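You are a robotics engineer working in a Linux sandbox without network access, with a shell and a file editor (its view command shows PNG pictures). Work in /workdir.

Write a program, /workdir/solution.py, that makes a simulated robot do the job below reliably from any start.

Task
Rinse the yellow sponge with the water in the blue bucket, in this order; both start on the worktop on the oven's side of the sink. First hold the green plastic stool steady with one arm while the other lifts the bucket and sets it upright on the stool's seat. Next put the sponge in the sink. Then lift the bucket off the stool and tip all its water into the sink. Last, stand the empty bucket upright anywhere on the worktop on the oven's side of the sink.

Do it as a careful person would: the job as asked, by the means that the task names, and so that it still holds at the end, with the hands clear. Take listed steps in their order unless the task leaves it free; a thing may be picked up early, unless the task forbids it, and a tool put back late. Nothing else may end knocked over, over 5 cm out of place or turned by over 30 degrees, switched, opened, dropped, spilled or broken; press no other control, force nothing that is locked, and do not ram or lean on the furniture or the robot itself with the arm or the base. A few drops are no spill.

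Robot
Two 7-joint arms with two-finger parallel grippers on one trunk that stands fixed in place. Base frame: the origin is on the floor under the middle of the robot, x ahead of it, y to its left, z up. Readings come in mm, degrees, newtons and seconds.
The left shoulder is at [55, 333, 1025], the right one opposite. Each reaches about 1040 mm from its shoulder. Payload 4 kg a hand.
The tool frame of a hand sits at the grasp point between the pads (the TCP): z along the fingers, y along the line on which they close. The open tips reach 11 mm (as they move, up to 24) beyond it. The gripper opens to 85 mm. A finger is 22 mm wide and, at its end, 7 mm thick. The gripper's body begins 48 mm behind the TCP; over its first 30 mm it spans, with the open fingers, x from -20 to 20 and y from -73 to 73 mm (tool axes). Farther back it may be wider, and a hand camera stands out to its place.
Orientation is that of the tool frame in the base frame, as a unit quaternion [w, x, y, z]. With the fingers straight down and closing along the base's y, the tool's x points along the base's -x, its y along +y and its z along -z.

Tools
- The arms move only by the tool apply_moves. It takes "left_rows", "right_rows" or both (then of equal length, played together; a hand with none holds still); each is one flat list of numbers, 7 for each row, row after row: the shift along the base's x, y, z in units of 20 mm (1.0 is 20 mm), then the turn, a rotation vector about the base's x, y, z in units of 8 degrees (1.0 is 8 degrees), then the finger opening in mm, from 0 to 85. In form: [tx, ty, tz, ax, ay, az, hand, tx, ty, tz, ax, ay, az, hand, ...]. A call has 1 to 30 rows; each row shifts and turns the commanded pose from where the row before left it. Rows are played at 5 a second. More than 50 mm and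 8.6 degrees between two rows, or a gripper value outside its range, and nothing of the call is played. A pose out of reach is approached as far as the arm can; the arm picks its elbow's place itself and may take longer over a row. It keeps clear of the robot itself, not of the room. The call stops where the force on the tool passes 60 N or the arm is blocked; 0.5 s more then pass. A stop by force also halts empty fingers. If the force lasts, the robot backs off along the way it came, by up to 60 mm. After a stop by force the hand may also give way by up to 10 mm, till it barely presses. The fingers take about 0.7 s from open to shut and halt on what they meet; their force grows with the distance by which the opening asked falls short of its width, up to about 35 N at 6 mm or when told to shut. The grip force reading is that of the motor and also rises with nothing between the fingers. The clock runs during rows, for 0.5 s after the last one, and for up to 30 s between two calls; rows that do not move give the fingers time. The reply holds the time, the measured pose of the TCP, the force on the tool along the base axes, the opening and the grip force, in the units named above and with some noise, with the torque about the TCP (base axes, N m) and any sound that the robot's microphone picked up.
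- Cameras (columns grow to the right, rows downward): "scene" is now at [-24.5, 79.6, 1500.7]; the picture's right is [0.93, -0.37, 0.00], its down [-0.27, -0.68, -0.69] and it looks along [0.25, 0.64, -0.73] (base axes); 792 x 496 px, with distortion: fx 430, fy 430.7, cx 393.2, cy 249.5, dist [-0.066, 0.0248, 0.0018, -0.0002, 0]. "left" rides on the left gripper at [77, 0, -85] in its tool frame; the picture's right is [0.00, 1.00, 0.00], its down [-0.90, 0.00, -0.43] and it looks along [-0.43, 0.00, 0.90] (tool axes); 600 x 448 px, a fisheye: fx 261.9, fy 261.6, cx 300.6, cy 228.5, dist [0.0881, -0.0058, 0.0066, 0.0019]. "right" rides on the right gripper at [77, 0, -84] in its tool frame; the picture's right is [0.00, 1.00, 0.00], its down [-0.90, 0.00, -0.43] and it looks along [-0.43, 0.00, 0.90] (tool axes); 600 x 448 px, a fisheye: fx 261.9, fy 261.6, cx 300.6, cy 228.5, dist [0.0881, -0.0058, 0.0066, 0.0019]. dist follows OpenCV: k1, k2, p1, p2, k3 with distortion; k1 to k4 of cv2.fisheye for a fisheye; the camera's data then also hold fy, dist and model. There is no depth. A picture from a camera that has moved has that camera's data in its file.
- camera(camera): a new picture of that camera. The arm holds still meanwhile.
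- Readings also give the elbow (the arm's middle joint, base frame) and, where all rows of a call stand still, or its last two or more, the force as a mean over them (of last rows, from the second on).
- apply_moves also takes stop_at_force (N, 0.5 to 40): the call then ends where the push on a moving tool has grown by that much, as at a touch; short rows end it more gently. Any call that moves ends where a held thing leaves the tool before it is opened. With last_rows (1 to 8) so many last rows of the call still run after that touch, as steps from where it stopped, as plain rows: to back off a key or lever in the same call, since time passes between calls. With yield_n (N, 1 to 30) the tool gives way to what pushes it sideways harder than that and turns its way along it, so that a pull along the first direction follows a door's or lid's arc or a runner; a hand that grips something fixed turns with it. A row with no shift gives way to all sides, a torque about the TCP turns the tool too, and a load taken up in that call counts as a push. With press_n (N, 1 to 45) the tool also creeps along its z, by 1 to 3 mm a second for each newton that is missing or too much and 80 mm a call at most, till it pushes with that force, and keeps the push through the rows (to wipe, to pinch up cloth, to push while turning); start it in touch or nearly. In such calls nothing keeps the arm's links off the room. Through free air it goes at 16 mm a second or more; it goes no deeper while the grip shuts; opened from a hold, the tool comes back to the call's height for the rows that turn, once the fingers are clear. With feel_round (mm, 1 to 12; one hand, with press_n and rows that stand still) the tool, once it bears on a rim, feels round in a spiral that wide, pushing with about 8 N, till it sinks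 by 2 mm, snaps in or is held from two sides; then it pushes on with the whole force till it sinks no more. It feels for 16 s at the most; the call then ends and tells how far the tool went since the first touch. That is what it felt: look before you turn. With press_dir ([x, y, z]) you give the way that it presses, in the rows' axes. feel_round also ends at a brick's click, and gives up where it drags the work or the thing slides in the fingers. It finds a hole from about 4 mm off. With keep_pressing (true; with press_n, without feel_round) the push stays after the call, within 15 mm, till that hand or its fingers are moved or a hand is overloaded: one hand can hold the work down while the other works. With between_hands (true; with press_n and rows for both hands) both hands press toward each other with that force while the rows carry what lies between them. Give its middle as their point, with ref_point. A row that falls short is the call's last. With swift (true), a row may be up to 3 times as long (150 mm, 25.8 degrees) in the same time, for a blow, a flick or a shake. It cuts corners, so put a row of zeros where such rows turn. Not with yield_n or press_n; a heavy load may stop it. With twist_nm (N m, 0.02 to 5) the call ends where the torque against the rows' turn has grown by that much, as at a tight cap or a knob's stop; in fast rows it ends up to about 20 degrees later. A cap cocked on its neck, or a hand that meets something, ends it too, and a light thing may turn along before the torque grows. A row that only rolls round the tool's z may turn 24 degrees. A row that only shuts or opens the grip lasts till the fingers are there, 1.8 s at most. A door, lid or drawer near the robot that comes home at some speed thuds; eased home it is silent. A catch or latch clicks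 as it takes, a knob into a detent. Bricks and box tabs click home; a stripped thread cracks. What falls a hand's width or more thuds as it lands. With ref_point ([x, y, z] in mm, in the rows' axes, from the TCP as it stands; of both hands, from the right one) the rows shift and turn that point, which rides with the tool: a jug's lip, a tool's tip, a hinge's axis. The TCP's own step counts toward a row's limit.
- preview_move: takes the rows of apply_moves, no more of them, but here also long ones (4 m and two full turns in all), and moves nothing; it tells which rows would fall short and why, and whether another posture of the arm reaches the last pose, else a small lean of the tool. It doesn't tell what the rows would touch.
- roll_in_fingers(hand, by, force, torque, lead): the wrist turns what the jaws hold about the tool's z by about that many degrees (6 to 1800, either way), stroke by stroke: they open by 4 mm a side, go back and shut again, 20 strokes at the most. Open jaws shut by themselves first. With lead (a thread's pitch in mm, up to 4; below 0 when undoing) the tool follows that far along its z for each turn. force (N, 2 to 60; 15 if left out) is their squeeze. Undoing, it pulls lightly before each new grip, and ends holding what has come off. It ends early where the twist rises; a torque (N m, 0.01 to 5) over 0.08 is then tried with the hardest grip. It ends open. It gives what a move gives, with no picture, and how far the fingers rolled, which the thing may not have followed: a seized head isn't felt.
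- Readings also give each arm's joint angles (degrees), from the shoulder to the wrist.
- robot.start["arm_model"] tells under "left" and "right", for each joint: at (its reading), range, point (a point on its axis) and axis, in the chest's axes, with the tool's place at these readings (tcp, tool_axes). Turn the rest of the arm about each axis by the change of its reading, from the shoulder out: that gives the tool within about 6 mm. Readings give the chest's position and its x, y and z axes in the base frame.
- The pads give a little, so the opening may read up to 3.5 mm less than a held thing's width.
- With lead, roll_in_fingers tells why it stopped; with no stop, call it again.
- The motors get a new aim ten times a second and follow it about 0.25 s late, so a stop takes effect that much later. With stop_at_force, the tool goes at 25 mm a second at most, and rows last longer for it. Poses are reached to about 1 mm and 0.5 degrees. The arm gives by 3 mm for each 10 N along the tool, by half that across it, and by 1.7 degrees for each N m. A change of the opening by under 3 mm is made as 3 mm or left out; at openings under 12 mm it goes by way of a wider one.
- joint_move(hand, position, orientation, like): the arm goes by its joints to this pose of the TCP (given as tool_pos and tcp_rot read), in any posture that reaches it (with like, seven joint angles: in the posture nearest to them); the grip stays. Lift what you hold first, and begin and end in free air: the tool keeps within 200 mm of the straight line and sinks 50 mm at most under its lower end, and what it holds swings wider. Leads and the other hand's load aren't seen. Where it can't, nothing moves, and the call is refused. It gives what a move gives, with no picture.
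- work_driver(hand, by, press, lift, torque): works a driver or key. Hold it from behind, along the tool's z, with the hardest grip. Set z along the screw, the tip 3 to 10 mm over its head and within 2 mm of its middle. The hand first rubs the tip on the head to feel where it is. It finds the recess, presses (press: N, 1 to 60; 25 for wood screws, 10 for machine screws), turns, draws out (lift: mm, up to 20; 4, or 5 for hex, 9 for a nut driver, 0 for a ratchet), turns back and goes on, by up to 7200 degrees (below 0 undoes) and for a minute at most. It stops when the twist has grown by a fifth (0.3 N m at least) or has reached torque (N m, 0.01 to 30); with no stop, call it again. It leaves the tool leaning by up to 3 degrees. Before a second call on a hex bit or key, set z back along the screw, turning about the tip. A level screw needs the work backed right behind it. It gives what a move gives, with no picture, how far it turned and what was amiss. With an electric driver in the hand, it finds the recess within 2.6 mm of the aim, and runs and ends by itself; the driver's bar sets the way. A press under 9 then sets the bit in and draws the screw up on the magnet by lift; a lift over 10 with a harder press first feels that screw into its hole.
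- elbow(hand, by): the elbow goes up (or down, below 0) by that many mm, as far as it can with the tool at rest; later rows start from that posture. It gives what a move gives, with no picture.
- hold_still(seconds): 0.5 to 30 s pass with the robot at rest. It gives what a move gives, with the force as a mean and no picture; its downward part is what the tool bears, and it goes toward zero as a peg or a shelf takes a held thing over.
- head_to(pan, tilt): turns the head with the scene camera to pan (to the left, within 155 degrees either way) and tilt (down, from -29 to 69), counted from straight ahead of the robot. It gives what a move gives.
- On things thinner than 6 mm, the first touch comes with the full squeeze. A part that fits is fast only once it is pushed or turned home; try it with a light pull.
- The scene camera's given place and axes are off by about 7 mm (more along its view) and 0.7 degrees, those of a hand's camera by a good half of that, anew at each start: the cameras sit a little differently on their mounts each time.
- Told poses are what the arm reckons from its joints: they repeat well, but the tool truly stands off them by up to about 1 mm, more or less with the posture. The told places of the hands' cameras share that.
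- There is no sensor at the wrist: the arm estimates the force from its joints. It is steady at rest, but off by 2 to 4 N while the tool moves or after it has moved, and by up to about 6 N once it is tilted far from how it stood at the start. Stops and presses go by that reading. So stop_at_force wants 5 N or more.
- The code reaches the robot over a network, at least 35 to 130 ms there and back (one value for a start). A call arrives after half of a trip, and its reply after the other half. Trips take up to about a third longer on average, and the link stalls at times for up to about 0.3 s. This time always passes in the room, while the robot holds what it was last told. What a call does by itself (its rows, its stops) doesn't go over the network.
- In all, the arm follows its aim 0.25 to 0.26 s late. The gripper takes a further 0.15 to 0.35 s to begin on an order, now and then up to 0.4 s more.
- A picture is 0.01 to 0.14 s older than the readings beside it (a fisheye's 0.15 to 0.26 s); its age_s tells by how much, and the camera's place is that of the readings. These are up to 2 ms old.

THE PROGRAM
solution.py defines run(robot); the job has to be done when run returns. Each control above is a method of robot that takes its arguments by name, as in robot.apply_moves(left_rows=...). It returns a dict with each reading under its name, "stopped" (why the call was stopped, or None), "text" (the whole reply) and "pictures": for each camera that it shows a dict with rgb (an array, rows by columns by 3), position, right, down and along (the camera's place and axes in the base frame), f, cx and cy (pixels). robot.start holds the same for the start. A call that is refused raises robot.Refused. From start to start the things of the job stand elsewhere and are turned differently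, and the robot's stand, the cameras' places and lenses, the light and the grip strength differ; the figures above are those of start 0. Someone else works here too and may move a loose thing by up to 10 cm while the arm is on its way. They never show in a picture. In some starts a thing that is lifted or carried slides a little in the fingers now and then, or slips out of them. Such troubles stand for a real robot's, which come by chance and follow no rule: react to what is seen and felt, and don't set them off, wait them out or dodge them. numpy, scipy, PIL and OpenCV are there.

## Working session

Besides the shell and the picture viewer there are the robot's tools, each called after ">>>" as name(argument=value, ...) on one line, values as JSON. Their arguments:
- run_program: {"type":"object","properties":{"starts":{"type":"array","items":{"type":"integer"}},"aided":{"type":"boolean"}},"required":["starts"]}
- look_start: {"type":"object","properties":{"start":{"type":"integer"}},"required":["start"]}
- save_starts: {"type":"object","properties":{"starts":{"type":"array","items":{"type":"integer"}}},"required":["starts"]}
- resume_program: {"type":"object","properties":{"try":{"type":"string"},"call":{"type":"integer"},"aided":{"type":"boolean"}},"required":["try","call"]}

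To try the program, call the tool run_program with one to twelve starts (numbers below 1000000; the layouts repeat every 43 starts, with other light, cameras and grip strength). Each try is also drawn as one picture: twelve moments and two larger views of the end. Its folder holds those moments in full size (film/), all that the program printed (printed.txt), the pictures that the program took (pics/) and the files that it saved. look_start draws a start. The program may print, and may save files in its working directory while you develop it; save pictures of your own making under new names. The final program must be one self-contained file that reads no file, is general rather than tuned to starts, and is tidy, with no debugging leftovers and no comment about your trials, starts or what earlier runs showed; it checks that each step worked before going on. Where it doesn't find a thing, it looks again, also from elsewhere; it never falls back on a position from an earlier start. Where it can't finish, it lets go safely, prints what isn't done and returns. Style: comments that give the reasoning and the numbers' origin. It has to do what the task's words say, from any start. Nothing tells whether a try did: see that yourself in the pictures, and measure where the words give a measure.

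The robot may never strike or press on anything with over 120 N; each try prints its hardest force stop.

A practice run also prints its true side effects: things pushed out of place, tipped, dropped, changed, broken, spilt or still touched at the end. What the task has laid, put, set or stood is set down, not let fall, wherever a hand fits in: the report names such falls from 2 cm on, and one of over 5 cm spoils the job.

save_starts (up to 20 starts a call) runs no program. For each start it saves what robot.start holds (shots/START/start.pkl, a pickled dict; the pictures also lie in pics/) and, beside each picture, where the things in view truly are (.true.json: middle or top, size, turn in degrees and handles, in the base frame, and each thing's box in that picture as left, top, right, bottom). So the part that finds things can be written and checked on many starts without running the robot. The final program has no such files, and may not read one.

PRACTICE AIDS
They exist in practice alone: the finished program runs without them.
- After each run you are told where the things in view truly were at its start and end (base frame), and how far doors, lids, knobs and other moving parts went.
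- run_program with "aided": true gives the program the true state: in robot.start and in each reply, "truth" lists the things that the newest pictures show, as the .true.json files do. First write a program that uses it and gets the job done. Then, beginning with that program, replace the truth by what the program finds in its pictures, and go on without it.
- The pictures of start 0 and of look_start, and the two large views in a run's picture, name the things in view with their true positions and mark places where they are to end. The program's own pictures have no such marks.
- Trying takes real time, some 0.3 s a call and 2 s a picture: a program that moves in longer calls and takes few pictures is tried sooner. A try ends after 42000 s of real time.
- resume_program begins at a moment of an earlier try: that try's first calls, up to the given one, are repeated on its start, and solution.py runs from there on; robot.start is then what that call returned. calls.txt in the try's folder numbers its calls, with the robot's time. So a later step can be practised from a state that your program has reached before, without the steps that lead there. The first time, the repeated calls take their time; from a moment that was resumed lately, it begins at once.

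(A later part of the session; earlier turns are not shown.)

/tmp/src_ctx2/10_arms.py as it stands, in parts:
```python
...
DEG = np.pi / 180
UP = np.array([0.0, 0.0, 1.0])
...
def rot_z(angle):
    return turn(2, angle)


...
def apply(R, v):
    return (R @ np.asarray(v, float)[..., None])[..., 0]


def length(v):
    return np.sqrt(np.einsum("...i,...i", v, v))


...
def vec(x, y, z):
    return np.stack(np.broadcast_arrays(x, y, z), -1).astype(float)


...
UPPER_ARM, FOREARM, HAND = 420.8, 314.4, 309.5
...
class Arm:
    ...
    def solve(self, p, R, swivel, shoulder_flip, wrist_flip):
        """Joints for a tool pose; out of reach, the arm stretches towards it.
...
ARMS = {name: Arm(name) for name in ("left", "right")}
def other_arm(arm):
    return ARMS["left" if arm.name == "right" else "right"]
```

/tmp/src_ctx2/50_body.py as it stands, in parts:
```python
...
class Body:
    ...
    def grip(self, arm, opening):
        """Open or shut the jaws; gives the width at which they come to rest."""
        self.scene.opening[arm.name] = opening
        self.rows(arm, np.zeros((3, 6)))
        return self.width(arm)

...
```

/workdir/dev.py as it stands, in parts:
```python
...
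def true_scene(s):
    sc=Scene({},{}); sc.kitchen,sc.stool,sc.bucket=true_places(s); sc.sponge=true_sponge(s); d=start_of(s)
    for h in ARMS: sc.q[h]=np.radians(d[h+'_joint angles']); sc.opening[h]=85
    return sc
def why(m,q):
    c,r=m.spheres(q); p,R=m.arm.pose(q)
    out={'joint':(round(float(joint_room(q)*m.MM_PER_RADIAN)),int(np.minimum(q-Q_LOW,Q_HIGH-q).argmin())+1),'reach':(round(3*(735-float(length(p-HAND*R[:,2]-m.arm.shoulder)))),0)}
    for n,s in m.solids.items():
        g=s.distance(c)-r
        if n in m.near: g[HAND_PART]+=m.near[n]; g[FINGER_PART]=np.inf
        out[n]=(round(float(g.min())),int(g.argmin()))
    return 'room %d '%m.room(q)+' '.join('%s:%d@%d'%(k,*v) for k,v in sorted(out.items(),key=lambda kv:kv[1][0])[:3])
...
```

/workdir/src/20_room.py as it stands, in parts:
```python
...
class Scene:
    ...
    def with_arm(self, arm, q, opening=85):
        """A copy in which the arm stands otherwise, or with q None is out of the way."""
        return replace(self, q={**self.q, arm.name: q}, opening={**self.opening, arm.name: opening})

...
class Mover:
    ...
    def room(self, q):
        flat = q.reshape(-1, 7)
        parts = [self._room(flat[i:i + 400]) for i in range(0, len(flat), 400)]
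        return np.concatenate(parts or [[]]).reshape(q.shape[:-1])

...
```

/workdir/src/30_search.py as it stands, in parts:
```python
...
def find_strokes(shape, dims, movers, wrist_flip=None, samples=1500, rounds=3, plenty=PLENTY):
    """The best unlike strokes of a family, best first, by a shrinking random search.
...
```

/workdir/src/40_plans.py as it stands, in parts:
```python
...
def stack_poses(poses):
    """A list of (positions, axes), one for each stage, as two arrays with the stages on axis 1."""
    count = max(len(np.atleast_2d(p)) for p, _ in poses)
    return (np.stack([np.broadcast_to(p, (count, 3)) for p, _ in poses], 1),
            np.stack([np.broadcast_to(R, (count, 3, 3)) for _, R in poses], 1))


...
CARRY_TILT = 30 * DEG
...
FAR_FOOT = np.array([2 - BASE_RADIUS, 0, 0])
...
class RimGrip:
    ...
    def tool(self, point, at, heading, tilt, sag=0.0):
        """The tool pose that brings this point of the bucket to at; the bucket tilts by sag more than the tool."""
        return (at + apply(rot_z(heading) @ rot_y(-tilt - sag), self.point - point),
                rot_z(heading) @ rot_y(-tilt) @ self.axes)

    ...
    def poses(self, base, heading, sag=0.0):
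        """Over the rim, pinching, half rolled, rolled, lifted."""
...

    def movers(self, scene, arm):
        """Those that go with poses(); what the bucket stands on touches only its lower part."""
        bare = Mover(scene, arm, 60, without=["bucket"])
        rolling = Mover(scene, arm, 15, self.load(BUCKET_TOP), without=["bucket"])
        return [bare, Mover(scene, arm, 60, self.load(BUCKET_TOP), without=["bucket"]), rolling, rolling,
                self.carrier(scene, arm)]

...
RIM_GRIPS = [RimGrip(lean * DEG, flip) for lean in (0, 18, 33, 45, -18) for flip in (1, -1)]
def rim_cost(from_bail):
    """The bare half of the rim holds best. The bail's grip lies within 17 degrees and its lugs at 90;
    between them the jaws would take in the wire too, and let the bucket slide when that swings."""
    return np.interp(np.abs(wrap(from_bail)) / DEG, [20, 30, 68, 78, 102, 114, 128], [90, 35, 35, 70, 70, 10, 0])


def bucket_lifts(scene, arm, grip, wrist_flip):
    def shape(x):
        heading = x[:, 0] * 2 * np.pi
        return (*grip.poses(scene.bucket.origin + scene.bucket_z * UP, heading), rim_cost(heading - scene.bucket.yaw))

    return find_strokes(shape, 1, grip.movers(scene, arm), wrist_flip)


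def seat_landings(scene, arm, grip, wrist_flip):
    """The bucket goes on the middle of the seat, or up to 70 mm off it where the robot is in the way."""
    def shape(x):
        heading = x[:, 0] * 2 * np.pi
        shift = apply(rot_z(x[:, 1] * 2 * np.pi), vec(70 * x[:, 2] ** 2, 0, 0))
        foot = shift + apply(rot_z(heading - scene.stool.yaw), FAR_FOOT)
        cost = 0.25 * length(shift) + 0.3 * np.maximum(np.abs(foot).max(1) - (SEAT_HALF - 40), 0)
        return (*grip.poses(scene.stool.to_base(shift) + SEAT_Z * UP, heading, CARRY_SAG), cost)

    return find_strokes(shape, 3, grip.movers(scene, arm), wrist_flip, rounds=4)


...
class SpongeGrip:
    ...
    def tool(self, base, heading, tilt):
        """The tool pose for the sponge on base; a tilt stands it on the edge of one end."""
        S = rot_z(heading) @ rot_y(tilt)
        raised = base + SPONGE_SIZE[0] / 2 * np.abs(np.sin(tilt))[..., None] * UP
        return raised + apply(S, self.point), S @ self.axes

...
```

```bash
cd /workdir && export OMP_NUM_THREADS=1
cat > t20.py <<'E'
from dev import *
sc=true_scene(29); arm=ARMS['right']; alone=sc.with_arm(arm,None).with_arm(other_arm(arm),None)
for gi in (4,6):
  g=RIM_GRIPS[gi]; ms=g.movers(alone,arm)
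  for h in range(90,250,20):
    p,R=g.poses(sc.bucket.origin+910*UP,np.array([h*DEG]))
    best=None
    for sw in np.linspace(-2,2,11):
      for sf in (1,-1):
        for wf in (1,-1):
          q=arm.solve(p[0],R[0],np.full(5,sw),sf,wf)
          r=[min(m.room(q[k]),3*(735-length(p[0,k]-HAND*R[0,k,:,2]-arm.shoulder))) for k,m in enumerate(ms)]
          if best is None or min(r)>best[0]: best=(min(r),int(np.argmin(r)),q)
    print(gi,h,round(best[0]),best[1],why(ms[best[1]],best[2][best[1]]),[round(735-length(p[0,k]-HAND*R[0,k,:,2]-arm.shoulder)) for k in range(5)])
E
python3 t20.py
```

```text
4 90 -1121 4 room -194 joint:-194@6 counter:-60@64 reach:-1@0 [-257, -223, -285, -351, -374]
4 110 -1107 4 room -182 joint:-183@6 counter:-66@64 reach:-2@0 [-188, -154, -250, -347, -369]
4 130 -1041 4 room -150 joint:-151@6 counter:-59@64 reach:-2@0 [-116, -80, -204, -324, -347]
4 150 -928 4 room -102 joint:-102@6 counter:-51@64 reach:-2@0 [-51, -12, -153, -286, -309]
4 170 -778 4 room -52 joint:-53@6 counter:-48@69 reach:-1@0 [-2, 40, -102, -235, -259]
4 190 -605 4 room -23 counter:-24@69 joint:-10@4 reach:-2@0 [20, 65, -58, -175, -202]
4 210 -425 4 room -15 counter:-15@80 joint:-10@4 reach:-2@0 [10, 58, -27, -114, -142]
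4 230 -264 4 room -10 joint:-10@4 reach:-1@0 counter:9@82 [-29, 19, -16, -58, -88]
6 90 -1180 4 room -225 joint:-225@6 counter:-69@64 reach:-1@0 [-287, -257, -312, -373, -393]
6 110 -1135 4 room -193 joint:-194@6 counter:-51@64 reach:-1@0 [-211, -181, -268, -358, -378]
6 130 -1032 4 room -138 joint:-138@6 counter:-53@64 reach:-1@0 [-128, -97, -210, -323, -344]
6 150 -878 4 room -84 joint:-84@6 counter:-46@69 reach:-2@0 [-47, -13, -144, -270, -293]
6 170 -685 4 room -37 counter:-38@69 joint:-20@6 reach:-1@0 [21, 59, -76, -205, -228]
6 190 -472 4 room -15 counter:-15@82 joint:-10@4 reach:-1@0 [62, 105, -16, -131, -157]
6 210 -261 4 room -10 joint:-10@4 reach:-1@0 counter:7@82 [66, 113, 28, -59, -87]
6 230 -83 4 room -10 joint:-10@4 reach:-1@0 counter:50@82 [32, 80, 45, 3, -28]
```

```bash
cd /workdir && export OMP_NUM_THREADS=1 && sed -i 's/for gi in (4,6)/for gi in (6,7)/; s/range(90,250,20)/range(*((230,330,15) if gi==6 else (90,200,15)))/' t20.py && python3 t20.py; diff /tmp/src_ctx2/20_room.py src/20_room.py; diff /tmp/src_ctx2/40_plans.py src/40_plans.py | head -120
```

```text
6 230 -83 4 room -10 joint:-10@4 reach:-1@0 counter:50@82 [32, 80, 45, 3, -28]
6 245 -40 0 room -10 joint:-10@4 reach:-2@0 counter:189@0 [-13, 35, 38, 35, 4]
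6 260 -210 0 room -9 joint:-10@4 reach:-2@0 counter:185@0 [-70, -23, 15, 51, 19]
6 275 -395 0 room -9 joint:-10@4 reach:-2@0 kitchen:160@22 [-132, -86, -21, 49, 16]
6 290 -583 0 room -10 joint:-10@4 reach:-2@0 kitchen:161@22 [-194, -150, -66, 27, -4]
6 305 -760 0 room -10 joint:-10@4 reach:-1@0 counter:175@1 [-253, -211, -117, -9, -39]
6 320 -918 0 room -10 joint:-10@4 reach:-1@0 counter:176@1 [-306, -265, -168, -57, -85]
7 90 -263 4 room -10 joint:-10@4 reach:-1@0 counter:21@82 [66, 113, 27, -60, -88]
7 105 -420 4 room -15 counter:-15@81 joint:-10@4 reach:-1@0 [66, 111, -3, -114, -140]
7 120 -582 4 room -15 counter:-15@81 joint:-10@4 reach:-2@0 [45, 86, -45, -169, -194]
7 135 -738 4 room -36 joint:-37@6 counter:-27@69 reach:-1@0 [5, 42, -94, -223, -246]
7 150 -880 4 room -80 joint:-81@6 counter:-48@68 reach:-1@0 [-48, -14, -145, -271, -293]
7 165 -999 4 room -118 joint:-119@6 counter:-43@68 reach:-1@0 [-108, -76, -195, -312, -333]
7 180 -1091 4 room -160 joint:-161@6 counter:-52@64 reach:-2@0 [-171, -141, -241, -343, -364]
7 195 -1153 4 room -203 joint:-203@6 counter:-39@67 reach:-1@0 [-232, -202, -281, -364, -384]
9c9
< BUCKET_HEIGHT, RIM_RADIUS, BASE_RADIUS = 265.0, 142.0, 100.0
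---
> BUCKET_HEIGHT, RIM_RADIUS, BASE_RADIUS = 265.0, 141.0, 100.0
61,65c61,65
<     ((-958, -288, 0), (-222, 400, 913), 0), ((222, -288, 0), (1240, 400, 913), 0),      # round the sink
<     ((-222, -288, 0), (222, -176, 913), 0), ((-222, 176, 0), (222, 400, 913), 0),
<     ((-222, -176, 0), (222, 176, 740), 0), ((-958, -303, 865), (1240, -280, 913), 0),   # its floor, front edge
<     ((-800, -325, 330), (-560, -280, 835), 0), ((-60, -325, 540), (60, -280, 740), 0),  # handles
<     ((650, -325, 650), (1240, -280, 850), 0))
---
>     ((-963, -299, 0), (-222, 400, 913), 0), ((222, -299, 0), (1240, 400, 913), 0),      # round the sink
>     ((-222, -299, 0), (222, -176, 913), 0), ((-222, 176, 0), (222, 400, 913), 0),
>     ((-222, -176, 0), (222, 176, 740), 0), ((-963, -317, 875), (1240, -280, 913), 0),   # its floor, front edge
>     ((-800, -332, 330), (-560, -280, 835), 0), ((-60, -332, 540), (60, -280, 740), 0),  # handles
>     ((650, -332, 650), (1240, -280, 850), 0))
67c67,69
<     ((-2500, 303, 0), (2500, 900, 2500), 0), ((1240, -2500, 0), (2000, 900, 2500), 0),  # walls
---
>     ((-2500, 298, 0), (2500, 900, 2500), 0), ((1240, -2500, 0), (2000, 900, 2500), 0),  # walls
>     ((-2500, -2500, -100), (2500, 900, 0), 0), ((850, -900, 0), (1240, -300, 450), 0),  # floor, bin
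>     ((-2500, -2500, 0), (2500, -1560, 2500), 0),    # table, chairs and rack across the room
71c73
<     ((-958, -30, 910), (-680, 400, 1030), 0), ((-958, -303, 910), (-720, 400, 935), 0),  # bowl, scale
---
>     ((-963, -30, 910), (-680, 400, 1030), 0), ((-963, -303, 910), (-720, 400, 935), 0),  # bowl, scale
131a134
>     sponge_z: float = WORKTOP_Z
92a93
> CARRY_SAG = 6 * DEG         # what the jaws give under the hanging bucket: from 0 to 10 degrees
105d105
<     POINT = np.array([133.5, 0, 235.0])
109c109,110
<         self.cost = 6 * abs(lean)
---
>         self.cost = 6 * lean if lean > 0 else -12 * lean      # the other way the camera comes down beside the rim
>         self.point = vec(133.5, 0, 235 + max(lean / DEG - 33, 0) / 2)     # past 33 degrees the palm would meet the rim
113,116c114,117
<     def tool(self, point, at, heading, tilt):
<         """The tool pose that brings this point of the bucket to at."""
<         B = rot_z(heading) @ rot_y(-tilt)
<         return at + apply(B, self.POINT - point), B @ self.axes
---
>     def tool(self, point, at, heading, tilt, sag=0.0):
>         """The tool pose that brings this point of the bucket to at; the bucket tilts by sag more than the tool."""
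>         return (at + apply(rot_z(heading) @ rot_y(-tilt - sag), self.point - point),
>                 rot_z(heading) @ rot_y(-tilt) @ self.axes)
119c120
<         return np.c_[(spheres[:, :3] - self.POINT) @ rot_y(-sag) @ self.axes, spheres[:, 3]]
---
>         return np.c_[(spheres[:, :3] - self.point) @ rot_y(sag) @ self.axes, spheres[:, 3]]
121c122
<     def poses(self, base, heading):
---
>     def poses(self, base, heading, sag=0.0):
126,128c127,129
<                             self.tool(FAR_FOOT, foot, heading, CARRY_TILT / 2),
<                             self.tool(FAR_FOOT, foot, heading, CARRY_TILT),
<                             self.tool(FAR_FOOT, foot + 45 * UP, heading, CARRY_TILT)])
---
>                             self.tool(FAR_FOOT, foot, heading, CARRY_TILT / 2, sag / 2),
>                             self.tool(FAR_FOOT, foot, heading, CARRY_TILT, sag),
>                             self.tool(FAR_FOOT, foot + (52 - sag / DEG) * UP, heading, CARRY_TILT, sag)])
140c141
<         return Place(*(p - B @ self.POINT)[:2], np.arctan2(B[1, 0], B[0, 0]))
---
>         return Place(*(p - B @ self.point)[:2], np.arctan2(B[1, 0], B[0, 0]))
143c144
<         return Mover(scene, arm, 15, self.load(), without=["bucket"], level=self.level)
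---
>         return Mover(scene, arm, 15, self.load(sag=CARRY_SAG), without=["bucket"], level=self.level)
146,147c147
< # Leaning towards the camera's side brings the camera down beside the rim, so less of that.
< RIM_GRIPS = [RimGrip(lean * DEG, flip) for lean in (0, -18, 18, 33, 45) for flip in (1, -1)]
---
> RIM_GRIPS = [RimGrip(lean * DEG, flip) for lean in (0, 18, 33, 45, -18) for flip in (1, -1)]
151,153c151,153
<     """The bail's grip lies within 17 degrees, ribs at 60 and 120, its lugs at 90, the spout from 155."""
<     return np.interp(np.abs(wrap(from_bail)) / DEG, [0, 20, 28, 48, 56, 68, 76, 104, 112, 124, 132, 150, 158, 180],
<                      [60, 60, 0, 0, 8, 12, 60, 60, 12, 8, 0, 0, 15, 15])
---
>     """The bare half of the rim holds best. The bail's grip lies within 17 degrees and its lugs at 90;
>     between them the jaws would take in the wire too, and let the bucket slide when that swings."""
>     return np.interp(np.abs(wrap(from_bail)) / DEG, [20, 30, 68, 78, 102, 114, 128], [90, 35, 35, 70, 70, 10, 0])
170,171c170,171
<         cost = 0.25 * length(shift) + 0.3 * np.maximum(np.abs(foot).max(1) - (SEAT_HALF - 25), 0)
<         return (*grip.poses(scene.stool.to_base(shift) + SEAT_Z * UP, heading), cost)
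---
>         cost = 0.25 * length(shift) + 0.3 * np.maximum(np.abs(foot).max(1) - (SEAT_HALF - 40), 0)
>         return (*grip.poses(scene.stool.to_base(shift) + SEAT_Z * UP, heading, CARRY_SAG), cost)
179,180c179,180
<         spot = vec(between(x[:, 1], -490, -400), between(x[:, 2], -150, 40), WORKTOP_Z)
<         return (*grip.poses(scene.kitchen.to_base(spot), x[:, 0] * 2 * np.pi), 0.0)
---
>         spot = vec(between(x[:, 1], -500, -420), between(x[:, 2], -160, 40), WORKTOP_Z)
>         return (*grip.poses(scene.kitchen.to_base(spot), x[:, 0] * 2 * np.pi, CARRY_SAG), 0.0)
214c214
<     movers = [Mover(scene, arm, 15, np.concatenate([grip.load(), grip.load(sag=1.6 * sag)]) if sag else grip.load(),
---
>     movers = [Mover(scene, arm, 15, np.concatenate([grip.load(), grip.load(sag=-1.6 * sag)]) if sag else grip.load(),
222c222
<     point = pour.p[-1] + B @ (FAR_LIP - grip.POINT) + THROW * unit(B[:, 2] * [1, 1, 0])
---
>     point = pour.p[-1] + B @ (FAR_LIP - grip.point) + THROW * unit(B[:, 2] * [1, 1, 0])
371,372c371,372
< def viewpoints(scene, arm, target, distances, lowest, headings=(-np.pi, np.pi), ahead=None):
<     """Postures in which the hand's camera has the target in the part of its picture free of fingers.
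---
> def viewpoints(scene, arm, name, target):
>     """Postures in which the hand's camera looks down on a thing, the best first.
374,375c374,375
<     That part lies about 14 degrees off the tool's z. lowest: the least elevation of the camera.
<     ahead: the posture that is to follow.
---
>     The part of its picture that is free of fingers lies about 13 degrees off the tool's z; from
>     270 mm on, the bucket's rim fits into it.
376a377,378
>     others = [solid for key, solid in scene.solids(arm).items() if key != name]
> 
378c380
<         heading, elevation = between(x[:, 0], *headings), between(x[:, 1], lowest, 88 * DEG)
---
>         heading, elevation = x[:, 0] * 2 * np.pi, between(x[:, 1], 25, 88) * DEG
380,387c382,390
<         R = axes_from(-out, UP) @ rot_z(x[:, 2] * 2 * np.pi) @ rot_y(between(x[:, 4], 0, 22) * DEG)
<         p = target + out * between(x[:, 3:4], *distances) - apply(R, CAMERA_PLACE)
<         return p[:, None], R[:, None], 8 * (np.pi / 2 - elevation)
< 
<     strokes = find_strokes(shape, 5, [Mover(scene, arm, 85)], samples=4000, rounds=1, plenty=60)
<     now = scene.q[arm.name]
<     detour = lambda q: sweep(q, now) + (0 if ahead is None else sweep(q, ahead))
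<     return [s.q[0] for s in sorted(strokes, key=lambda s: 0.006 * detour(s.q[0]) - s.score)]
---
>         R = axes_from(-out, UP) @ rot_z(x[:, 2] * 2 * np.pi) @ rot_y(between(x[:, 4], 8, 18) * DEG)
>         sight = out * between(x[:, 3:4], 270, 480)
>         line = target + np.array([0.4, 0.6, 0.8])[:, None, None] * sight
>         hidden = np.maximum(70 - np.min([solid.distance(line) for solid in others], (0, 1)), 0)
>         cost = 25 * (np.pi / 2 - elevation) + 0.4 * hidden + 8 * x[:, 3]
>         return (target + sight - apply(R, CAMERA_PLACE))[:, None], R[:, None], cost
> 
>     strokes = find_strokes(shape, 5, [Mover(scene, arm, 85)], samples=6000, rounds=2, plenty=55)
>     return [s.q[0] for s in sorted(strokes, key=lambda s: 0.005 * sweep(s.q[0], scene.q[arm.name]) - s.score)]
```

```bash
cd /workdir && python3 - <<'E'
import re
p='src/40_plans.py'; s=open(p).read()
old=s[s.index('    def poses(self, base, heading, sag=0.0):'):s.index('    def movers(self, scene, arm):')]
new='''    def poses(self, base, heading, sag=0.0, draw=0.0):
        """Over the rim, pinching, half rolled, rolled, lifted. draw: how far the foot slides towards the hand."""
        foot, slide = base + apply(rot_z(heading), FAR_FOOT), apply(rot_z(heading), vec(draw, 0, 0))
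        p, R = self.tool(FAR_FOOT, foot, heading, 0.0)
        return stack_poses([(p - 85 * apply(rot_z(heading), self.WALL), R), (p, R),
                            self.tool(FAR_FOOT, foot + slide / 2, heading, CARRY_TILT / 2, sag / 2),
                            self.tool(FAR_FOOT, foot + slide, heading, CARRY_TILT, sag),
                            self.tool(FAR_FOOT, foot + slide + (52 - sag / DEG) * UP, heading, CARRY_TILT, sag)])

'''
s=s.replace(old,new)
old=s[s.index('def bucket_lifts('):s.index('def seat_landings(')]
new='''def bucket_lifts(scene, arm, grip, wrist_flip):
    """Rolling takes the hand 150 mm outwards. Where reach or room is short, the foot is drawn in to make up for it."""
    def shape(x):
        heading, draw = x[:, 0] * 2 * np.pi, 140 * np.maximum(2 * x[:, 1] - 1, 0)
        return (*grip.poses(scene.bucket.origin + scene.bucket_z * UP, heading, draw=draw),
                rim_cost(heading - scene.bucket.yaw) + 0.08 * draw)

    return find_strokes(shape, 2, grip.movers(scene, arm), wrist_flip)


'''
s=s.replace(old,new); open(p,'w').write(s)
E
export OMP_NUM_THREADS=1; (timeout 550 python3 t2.py 29 28 30 > /tmp/a.txt 2>&1 & timeout 550 python3 t2.py 4 27 41 > /tmp/b.txt 2>&1; wait; cat /tmp/a.txt /tmp/b.txt); ls runs; grep -ho -i "stop[a-z]*[^|]*" runs/*/printed.txt | sort | uniq -c | sort -rn | head -20; tail -60 runs/012_start3/printed.txt | cut -c1-260; head -30 runs/012_start3/calls.txt | cut -c1-200
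```

```text
29 E left leg 45 room 30 | lean 45 rooms 4 40 sc -9 38 off 0 29s | right 22 lean 33 [40, 40, 40] [40, 34, 38] 6s [ 45. -68.] | right sponge 32 grip 3 [40, 40] miss 7 1s
28 C NO HOLD 2s
30 C NO HOLD 3s
4 C left leg 40 room 30 | lean 33 rooms 40 2 sc 37 -15 off 65 40s | right 11 lean 33 [16, 40, 40] [14, 36, 39] 11s [-82. -94.] | DRAG ('right', 40, 47, array([-507.,  -32.])) 1s
27 B right press 3 room 16 | lean 45 rooms 40 14 sc 3 -6 off 60 23s | left 9 lean 18 [20, 40, 40] [14, 33, 39] 14s [ 62. -88.] | left sponge 35 grip 1 [40, 40] miss 5 0s
41 C left leg 37 room 19 | lean 18 rooms 39 8 sc -5 -4 off 44 26s | right 4 lean 18 [9, 40, 14] [7, 33, 12] 9s [-105. -108.] | right sponge 16 grip 6 [40, 40] miss 63 1s
005_start1
006_start12
007_start12
008_start32
009_start32
009_start40
010_start36
011_start36
012_start3
013_start26
013_start6
     10 stopped', 'text', 'clock', 'left_tool_pos', 'left_tcp_rot', 'left_ft_force', 'left_torque', 'left_width', 'left_grasp_force', 'left_joint angles', 'left_elbow', 'right_tool_pos', 'right_tcp_rot', 'right_ft_force', 'right_torque', 'right_width', 'right_grasp_force', 'right_joint angles', 'right_elbow', 'chest position', 'chest axes', 'head pan, tilt', 'truth', 'pictures'] []
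hold right False 36.080657958984375 33.255552367047116
  28.4 before stool F [0.0, 1.5, 0.4] T [-0.56, -0.05, 0.08] w 85.1 q [26, 108, 0, 80, -130, 52, 7] | b [208.0, 747.0, 1042.0] yaw -84.0 tilt 0 st [579.0, 255.0] -9.0 sp [110.0, 963.0, 926.0] 
True
  33.6 at stool F [-1.1, 0.1, -0.5] T [-0.23, -0.2, -0.14] w 85.1 q [33, 119, -4, 53, -125, 40, -6] | b [208.0, 747.0, 1042.0] yaw -84.0 tilt 0 st [579.0, 255.0] -9.0 sp [110.0, 963.0, 926.0] 
  36.0 holding F [-2.9, 2.3, -0.9] T [-0.11, 0.82, 0.02] w 51.5 q [32, 119, -4, 52, -121, 40, -10] | b [208.0, 747.0, 1042.0] yaw -84.0 tilt 0 st [581.0, 251.0] -10.0 sp [110.0, 963.0, 926.0] 
  54.4 over rim F [1.0, -2.0, -1.1] T [0.43, -0.05, 0.18] w 60.5 q [-68, 26, 59, 52, 136, -108, 52] | b [208.0, 747.0, 1042.0] yaw -84.0 tilt 0 st [582.0, 250.0] -10.0 sp [110.0, 963.0, 926.0] 
True
  60.6 pinched F [0.8, 0.9, -1.3] T [0.1, -0.51, 0.38] w 19.6 q [-59, 24, 60, 72, 140, -93, 58] | b [211.0, 745.0, 1042.0] yaw -84.0 tilt 0 st [582.0, 250.0] -10.0 sp [110.0, 963.0, 926.0] 
True [ 11.  23. 106.  69. 165. -88.  36.]
  65.9 lifted F [-0.2, -3.4, -13.2] T [1.0, 0.19, -0.13] w 20.5 q [10, 24, 108, 68, 163, -89, 38] | b [265.0, 707.0, 1114.0] yaw -90.0 tilt 35 st [582.0, 250.0] -10.0 sp [110.0, 963.0, 926.0] 
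  76.5 above F [0.9, -1.2, -10.2] T [0.34, 0.09, -0.08] w 9.2 q [27, 68, 39, 48, 161, -96, -87] | b [620.0, 266.0, 640.0] yaw -58.0 tilt 41 st [583.0, 250.0] -11.0 
  79.5 down 3 False F [-4.1, -2.1, 26.7] T [0.27, 0.63, 0.0] w 9.2 q [28, 71, 42, 47, 158, -96, -86] | b [621.0, 264.0, 618.0] yaw -58.0 tilt 41 st [583.0, 250.0] -11.0 
  82.8 down 2 False F [-1.4, -1.3, 4.5] T [0.23, -0.16, -0.08] w 11.5 q [40, 63, 49, 74, 153, -74, -82] | b [613.0, 263.0, 617.0] yaw -52.0 tilt 32 st [583.0, 250.0] -11.0 
  88.0 down 1 True F [2.1, 3.1, 22.4] T [-0.26, -0.65, 0.39] w 13.6 q [52, 56, 38, 120, 134, -17, -76] | b [583.0, 264.0, 585.0] yaw -46.0 tilt 1 st [583.0, 248.0] -11.0 
  90.3 open F [-1.1, -2.3, 0.0] T [0.33, -0.26, 0.06] w 60.5 q [52, 59, 38, 118, 134, -19, -76] | b [582.0, 266.0, 582.0] yaw -45.0 tilt 0 st [582.0, 247.0] -11.0 
True [578.84829915 255.04839365   0.        ] [ 62.  49.  52. 120. 143. -30. -80.]
  92.4 left it F [1.3, -3.4, 0.3] T [0.37, -0.06, 0.18] w 60.5 q [62, 50, 53, 120, 142, -31, -79] | b [582.0, 266.0, 582.0] yaw -45.0 tilt 0 st [582.0, 247.0] -11.0 
  94.3 holder F [0.1, -1.9, 0.1] T [-0.02, 1.87, 0.45] w 49.7 q [32, 119, -4, 51, -117, 40, -15] | b [583.0, 266.0, 582.0] yaw -45.0 tilt 0 st [583.0, 247.0] -11.0 
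True
  98.5 let go F [0.5, 0.5, 0.7] T [-0.47, 0.21, -0.07] w 84.9 q [25, 108, -1, 80, -130, 51, 8] | b [583.0, 266.0, 582.0] yaw -45.0 tilt 0 st [583.0, 247.0] -11.0 sp [110.0, 963.0, 926.0] 
sponge left 36.23858052032557 0
 132.2 over sponge F [0.6, -1.1, 0.8] T [0.15, 0.14, 0.02] w 80.5 q [-86, 50, 0, 32, 0, 98, 63] | b [583.0, 266.0, 582.0] yaw -45.0 tilt 0 st [583.0, 247.0] -11.0 sp [110.0, 963.0, 926.0] 
True
 138.6 gripped F [1.5, -2.6, 2.0] T [0.35, 0.21, 0.06] w 47.1 q [-86, 50, 0, 48, 0, 81, 63] | b [583.0, 266.0, 582.0] yaw -45.0 tilt 0 st [583.0, 247.0] -11.0 sp [111.0, 963.0, 926.0] 
7.4
True
 140.2 lifted F [0.4, -2.3, -0.3] T [0.59, 0.1, -0.04] w 46.7 q [-86, 50, 0, 38, 0, 93, 63] | b [583.0, 266.0, 582.0] yaw -45.0 tilt 0 st [583.0, 247.0] -11.0 sp [110.0, 962.0, 988.0] 
 146.1 over sink F [-0.2, -0.8, -0.1] T [0.2, 0.03, 0.21] w 46.7 q [-44, 59, 2, 22, 0, 96, 160] | b [583.0, 266.0, 582.0] yaw -45.0 tilt 0 st [583.0, 247.0] -11.0 sp [554.0, 809.0, 968.0] 
True
 155.4 in sink F [0.7, -1.1, 1.7] T [0.41, 0.06, 0.11] w 46.7 q [-43, 66, 2, 47, -1, 64, 160] | b [583.0, 266.0, 582.0] yaw -45.0 tilt 0 st [583.0, 247.0] -11.0 sp [555.0, 813.0, 757.0] 
True
 160.9 out F [1.1, -2.8, -0.4] T [0.38, 0.08, 0.03] w 80.0 q [-44, 58, 1, 23, 0, 95, 160] | b [583.0, 266.0, 582.0] yaw -45.0 tilt 0 st [583.0, 247.0] -11.0 sp [555.0, 813.0, 756.0] 
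pour left 24.245658554928497 [np.float64(40.0), np.float64(40.0), np.float64(40.0)] 45.0
 195.4 over rim F [-0.7, -3.0, -1.8] T [0.54, -0.42, -0.13] w 60.0 q [62, 57, 36, 109, 16, 42, -139] | b [583.0, 266.0, 582.0] yaw -45.0 tilt 0 st [583.0, 247.0] -11.0 sp [555.0, 813.0, 756.0] 
True
 201.3 pinched F [-0.1, -1.8, 1.9] T [0.36, -0.21, -0.07] w 24.4 q [59, 68, 32, 105, 14, 36, -142] | b [586.0, 260.0, 582.0] yaw -48.0 tilt 0 st [583.0, 247.0] -11.0 sp [555.0, 813.0, 756.0] 
True [  31.   72.   18.   47.   19.   96. -101.]
 206.4 lifted F [-0.3, -2.5, -13.1] T [0.4, -0.06, -0.12] w 19.6 q [34, 72, 24, 48, 15, 95, -98] | b [627.0, 279.0, 638.0] yaw -56.0 tilt 42 st [583.0, 247.0] -11.0 sp [555.0, 813.0, 756.0] 
 215.9 at sink F [-0.3, -3.4, -12.6] T [1.01, -0.48, -0.31] w 10.3 q [57, -18, 84, 85, 65, 80, -41] | b [265.0, 827.0, 1086.0] yaw -62.0 tilt 40 st [583.0, 247.0] -11.0 sp [555.0, 813.0, 756.0] 
 218.5 tilt 48 True F [-1.6, -3.9, -11.6] T [-0.13, -0.71, -0.29] w 10.3 q [98, -25, 112, 75, 80, 95, -37] | b [281.0, 850.0, 1093.0] yaw -73.0 tilt 57 st [583.0, 247.0] -11.0 sp [555.0, 813.0, 756.0] 
 221.1    later F [0.4, -5.3, -10.7] T [0.2, -0.58, -0.12] w 10.3 q [98, -25, 112, 75, 81, 96, -37] | b [280.0, 851.0, 1093.0] yaw -73.0 tilt 57 st [583.0, 247.0] -11.0 sp [555.0, 813.0, 756.0] 
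 223.1 tilt 64 True F [-1.3, -3.1, -12.2] T [0.21, -0.68, -0.33] w 13.1 q [118, -32, 129, 68, 91, 102, -29] | b [319.0, 876.0, 1092.0] yaw -74.0 tilt 60 st [583.0, 247.0] -11.0 sp [555.0, 813.0, 756.0] 
 225.7    later F [-1.7, -2.5, -12.2] T [0.13, -0.78, -0.49] w 13.1 q [118, -32, 129, 68, 91, 102, -29] | b [320.0, 876.0, 1092.0] yaw -74.0 tilt 60 st [583.0, 247.0] -11.0 sp [555.0, 813.0, 756.0] 
 227.9 tilt 78 True F [-2.2, -2.7, -11.2] T [0.07, -1.04, -0.44] w 14.7 q [129, -38, 138, 66, 98, 106, -23] | b [327.0, 876.0, 1092.0] yaw -83.0 tilt 69 st [583.0, 247.0] -11.0 sp [555.0, 813.0, 756.0] 
 230.5    later F [-1.8, -2.1, -11.1] T [0.05, -1.05, -0.47] w 14.7 q [129, -38, 138, 66, 99, 106, -24] | b [326.0, 878.0, 1092.0] yaw -83.0 tilt 69 st [583.0, 247.0] -11.0 sp [555.0, 813.0, 756.0] 
 232.1 tilt 92 True F [-1.1, -3.7, -7.7] T [0.01, -0.85, -0.48] w 14.7 q [141, -48, 147, 58, 107, 110, -15] | b [358.0, 871.0, 1093.0] yaw -100.0 tilt 83 st [583.0, 247.0] -11.0 sp [555.0, 813.0, 756.0] 
 234.7    later F [-1.4, -3.3, -3.7] T [0.15, -0.62, -0.56] w 14.7 q [142, -48, 148, 58, 107, 110, -15] | b [355.0, 872.0, 1095.0] yaw -101.0 tilt 84 st [583.0, 247.0] -11.0 sp [555.0, 813.0, 756.0] 
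REFUSED it found no way there; nothing moved [142. -48. 148.  58. 107. 110. -15.] [157. -68. 159.  23. 116. 107.   8.]
 239.2 tilt 106 True F [-2.5, -3.7, -3.9] T [0.14, -0.63, -0.5] w 14.7 q [157, -69, 155, 22, 119, 108, 9] | b [445.0, 853.0, 1098.0] yaw -118.0 tilt 97 st [583.0, 247.0] -11.0 
 241.8    later F [-2.8, -3.6, -3.7] T [0.14, -0.66, -0.54] w 14.7 q [157, -69, 155, 22, 119, 108, 9] | b [444.0, 853.0, 1099.0] yaw -118.0 tilt 97 st [583.0, 247.0] -11.0 
True
 252.9 back F [1.6, -4.3, -5.4] T [0.76, 0.0, -0.01] w 9.9 q [57, -18, 84, 85, 65, 80, -41] | b [266.0, 837.0, 1085.0] yaw -62.0 tilt 41 st [583.0, 247.0] -11.0 
 255.3 above F [-0.5, -4.4, -5.2] T [0.67, -0.23, -0.33] w 9.9 q [55, -12, 92, 83, 56, 72, -33] | b [273.0, 843.0, 1097.0] yaw -65.0 tilt 41 st [583.0, 247.0] -11.0 
 258.3 down 3 False F [-2.3, -3.5, 36.3] T [0.48, 0.0, -0.15] w 9.9 q [55, -11, 92, 88, 58, 68, -38] | b [275.0, 844.0, 1077.0] yaw -64.0 tilt 42 st [583.0, 247.0] -11.0 
 261.1 down 2 False F [-0.5, -1.6, -3.6] T [0.31, -0.12, -0.23] w 12.0 q [39, -14, 80, 91, 56, 63, -37] | b [265.0, 854.0, 1083.0] yaw -65.0 tilt 38 st [583.0, 247.0] -11.0 
 266.6 down 1 True F [-2.3, -1.4, 12.4] T [-0.16, -0.79, 0.03] w 16.1 q [18, -42, 70, 102, 56, 51, -37] | b [240.0, 854.0, 1059.0] yaw -53.0 tilt 11 st [583.0, 247.0] -11.0 
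 269.6 open F [0.1, -2.4, -1.1] T [0.48, -0.25, 0.03] w 60.5 q [18, -42, 70, 101, 55, 52, -36] | b [232.0, 866.0, 1042.0] yaw -33.0 tilt 0 st [583.0, 247.0] -11.0 
True [227.60063874 829.20290762   0.        ] [  3. -13.  87.  89.  -1.  48.  11.]
 271.4 left it F [1.3, -2.2, -2.9] T [0.58, -0.34, 0.07] w 60.5 q [19, -38, 66, 92, 52, 61, -29] | b [232.0, 866.0, 1042.0] yaw -33.0 tilt 0 st [583.0, 247.0] -11.0 
1 1.6 s head_to
2 1.7 s camera
3 3.9 s head_to
4 4.0 s camera
5 5.6 s head_to
6 5.8 s camera
7 15.2 s joint_move
8 15.3 s camera
9 20.6 s joint_move
10 20.7 s camera
11 26.1 s joint_move
12 28.4 s joint_move
13 28.6 s camera
14 33.6 s apply_moves
15 33.7 s camera
16 36.0 s apply_moves
17 36.2 s camera
18 38.8 s head_to
19 38.9 s camera
20 42.4 s joint_move
21 45.8 s joint_move
22 49.2 s joint_move
23 52.6 s joint_move
24 54.4 s apply_moves
25 54.6 s camera
26 58.5 s apply_moves
27 60.6 s apply_moves
28 60.8 s camera
29 64.7 s apply_moves
30 65.9 s hold_still
```

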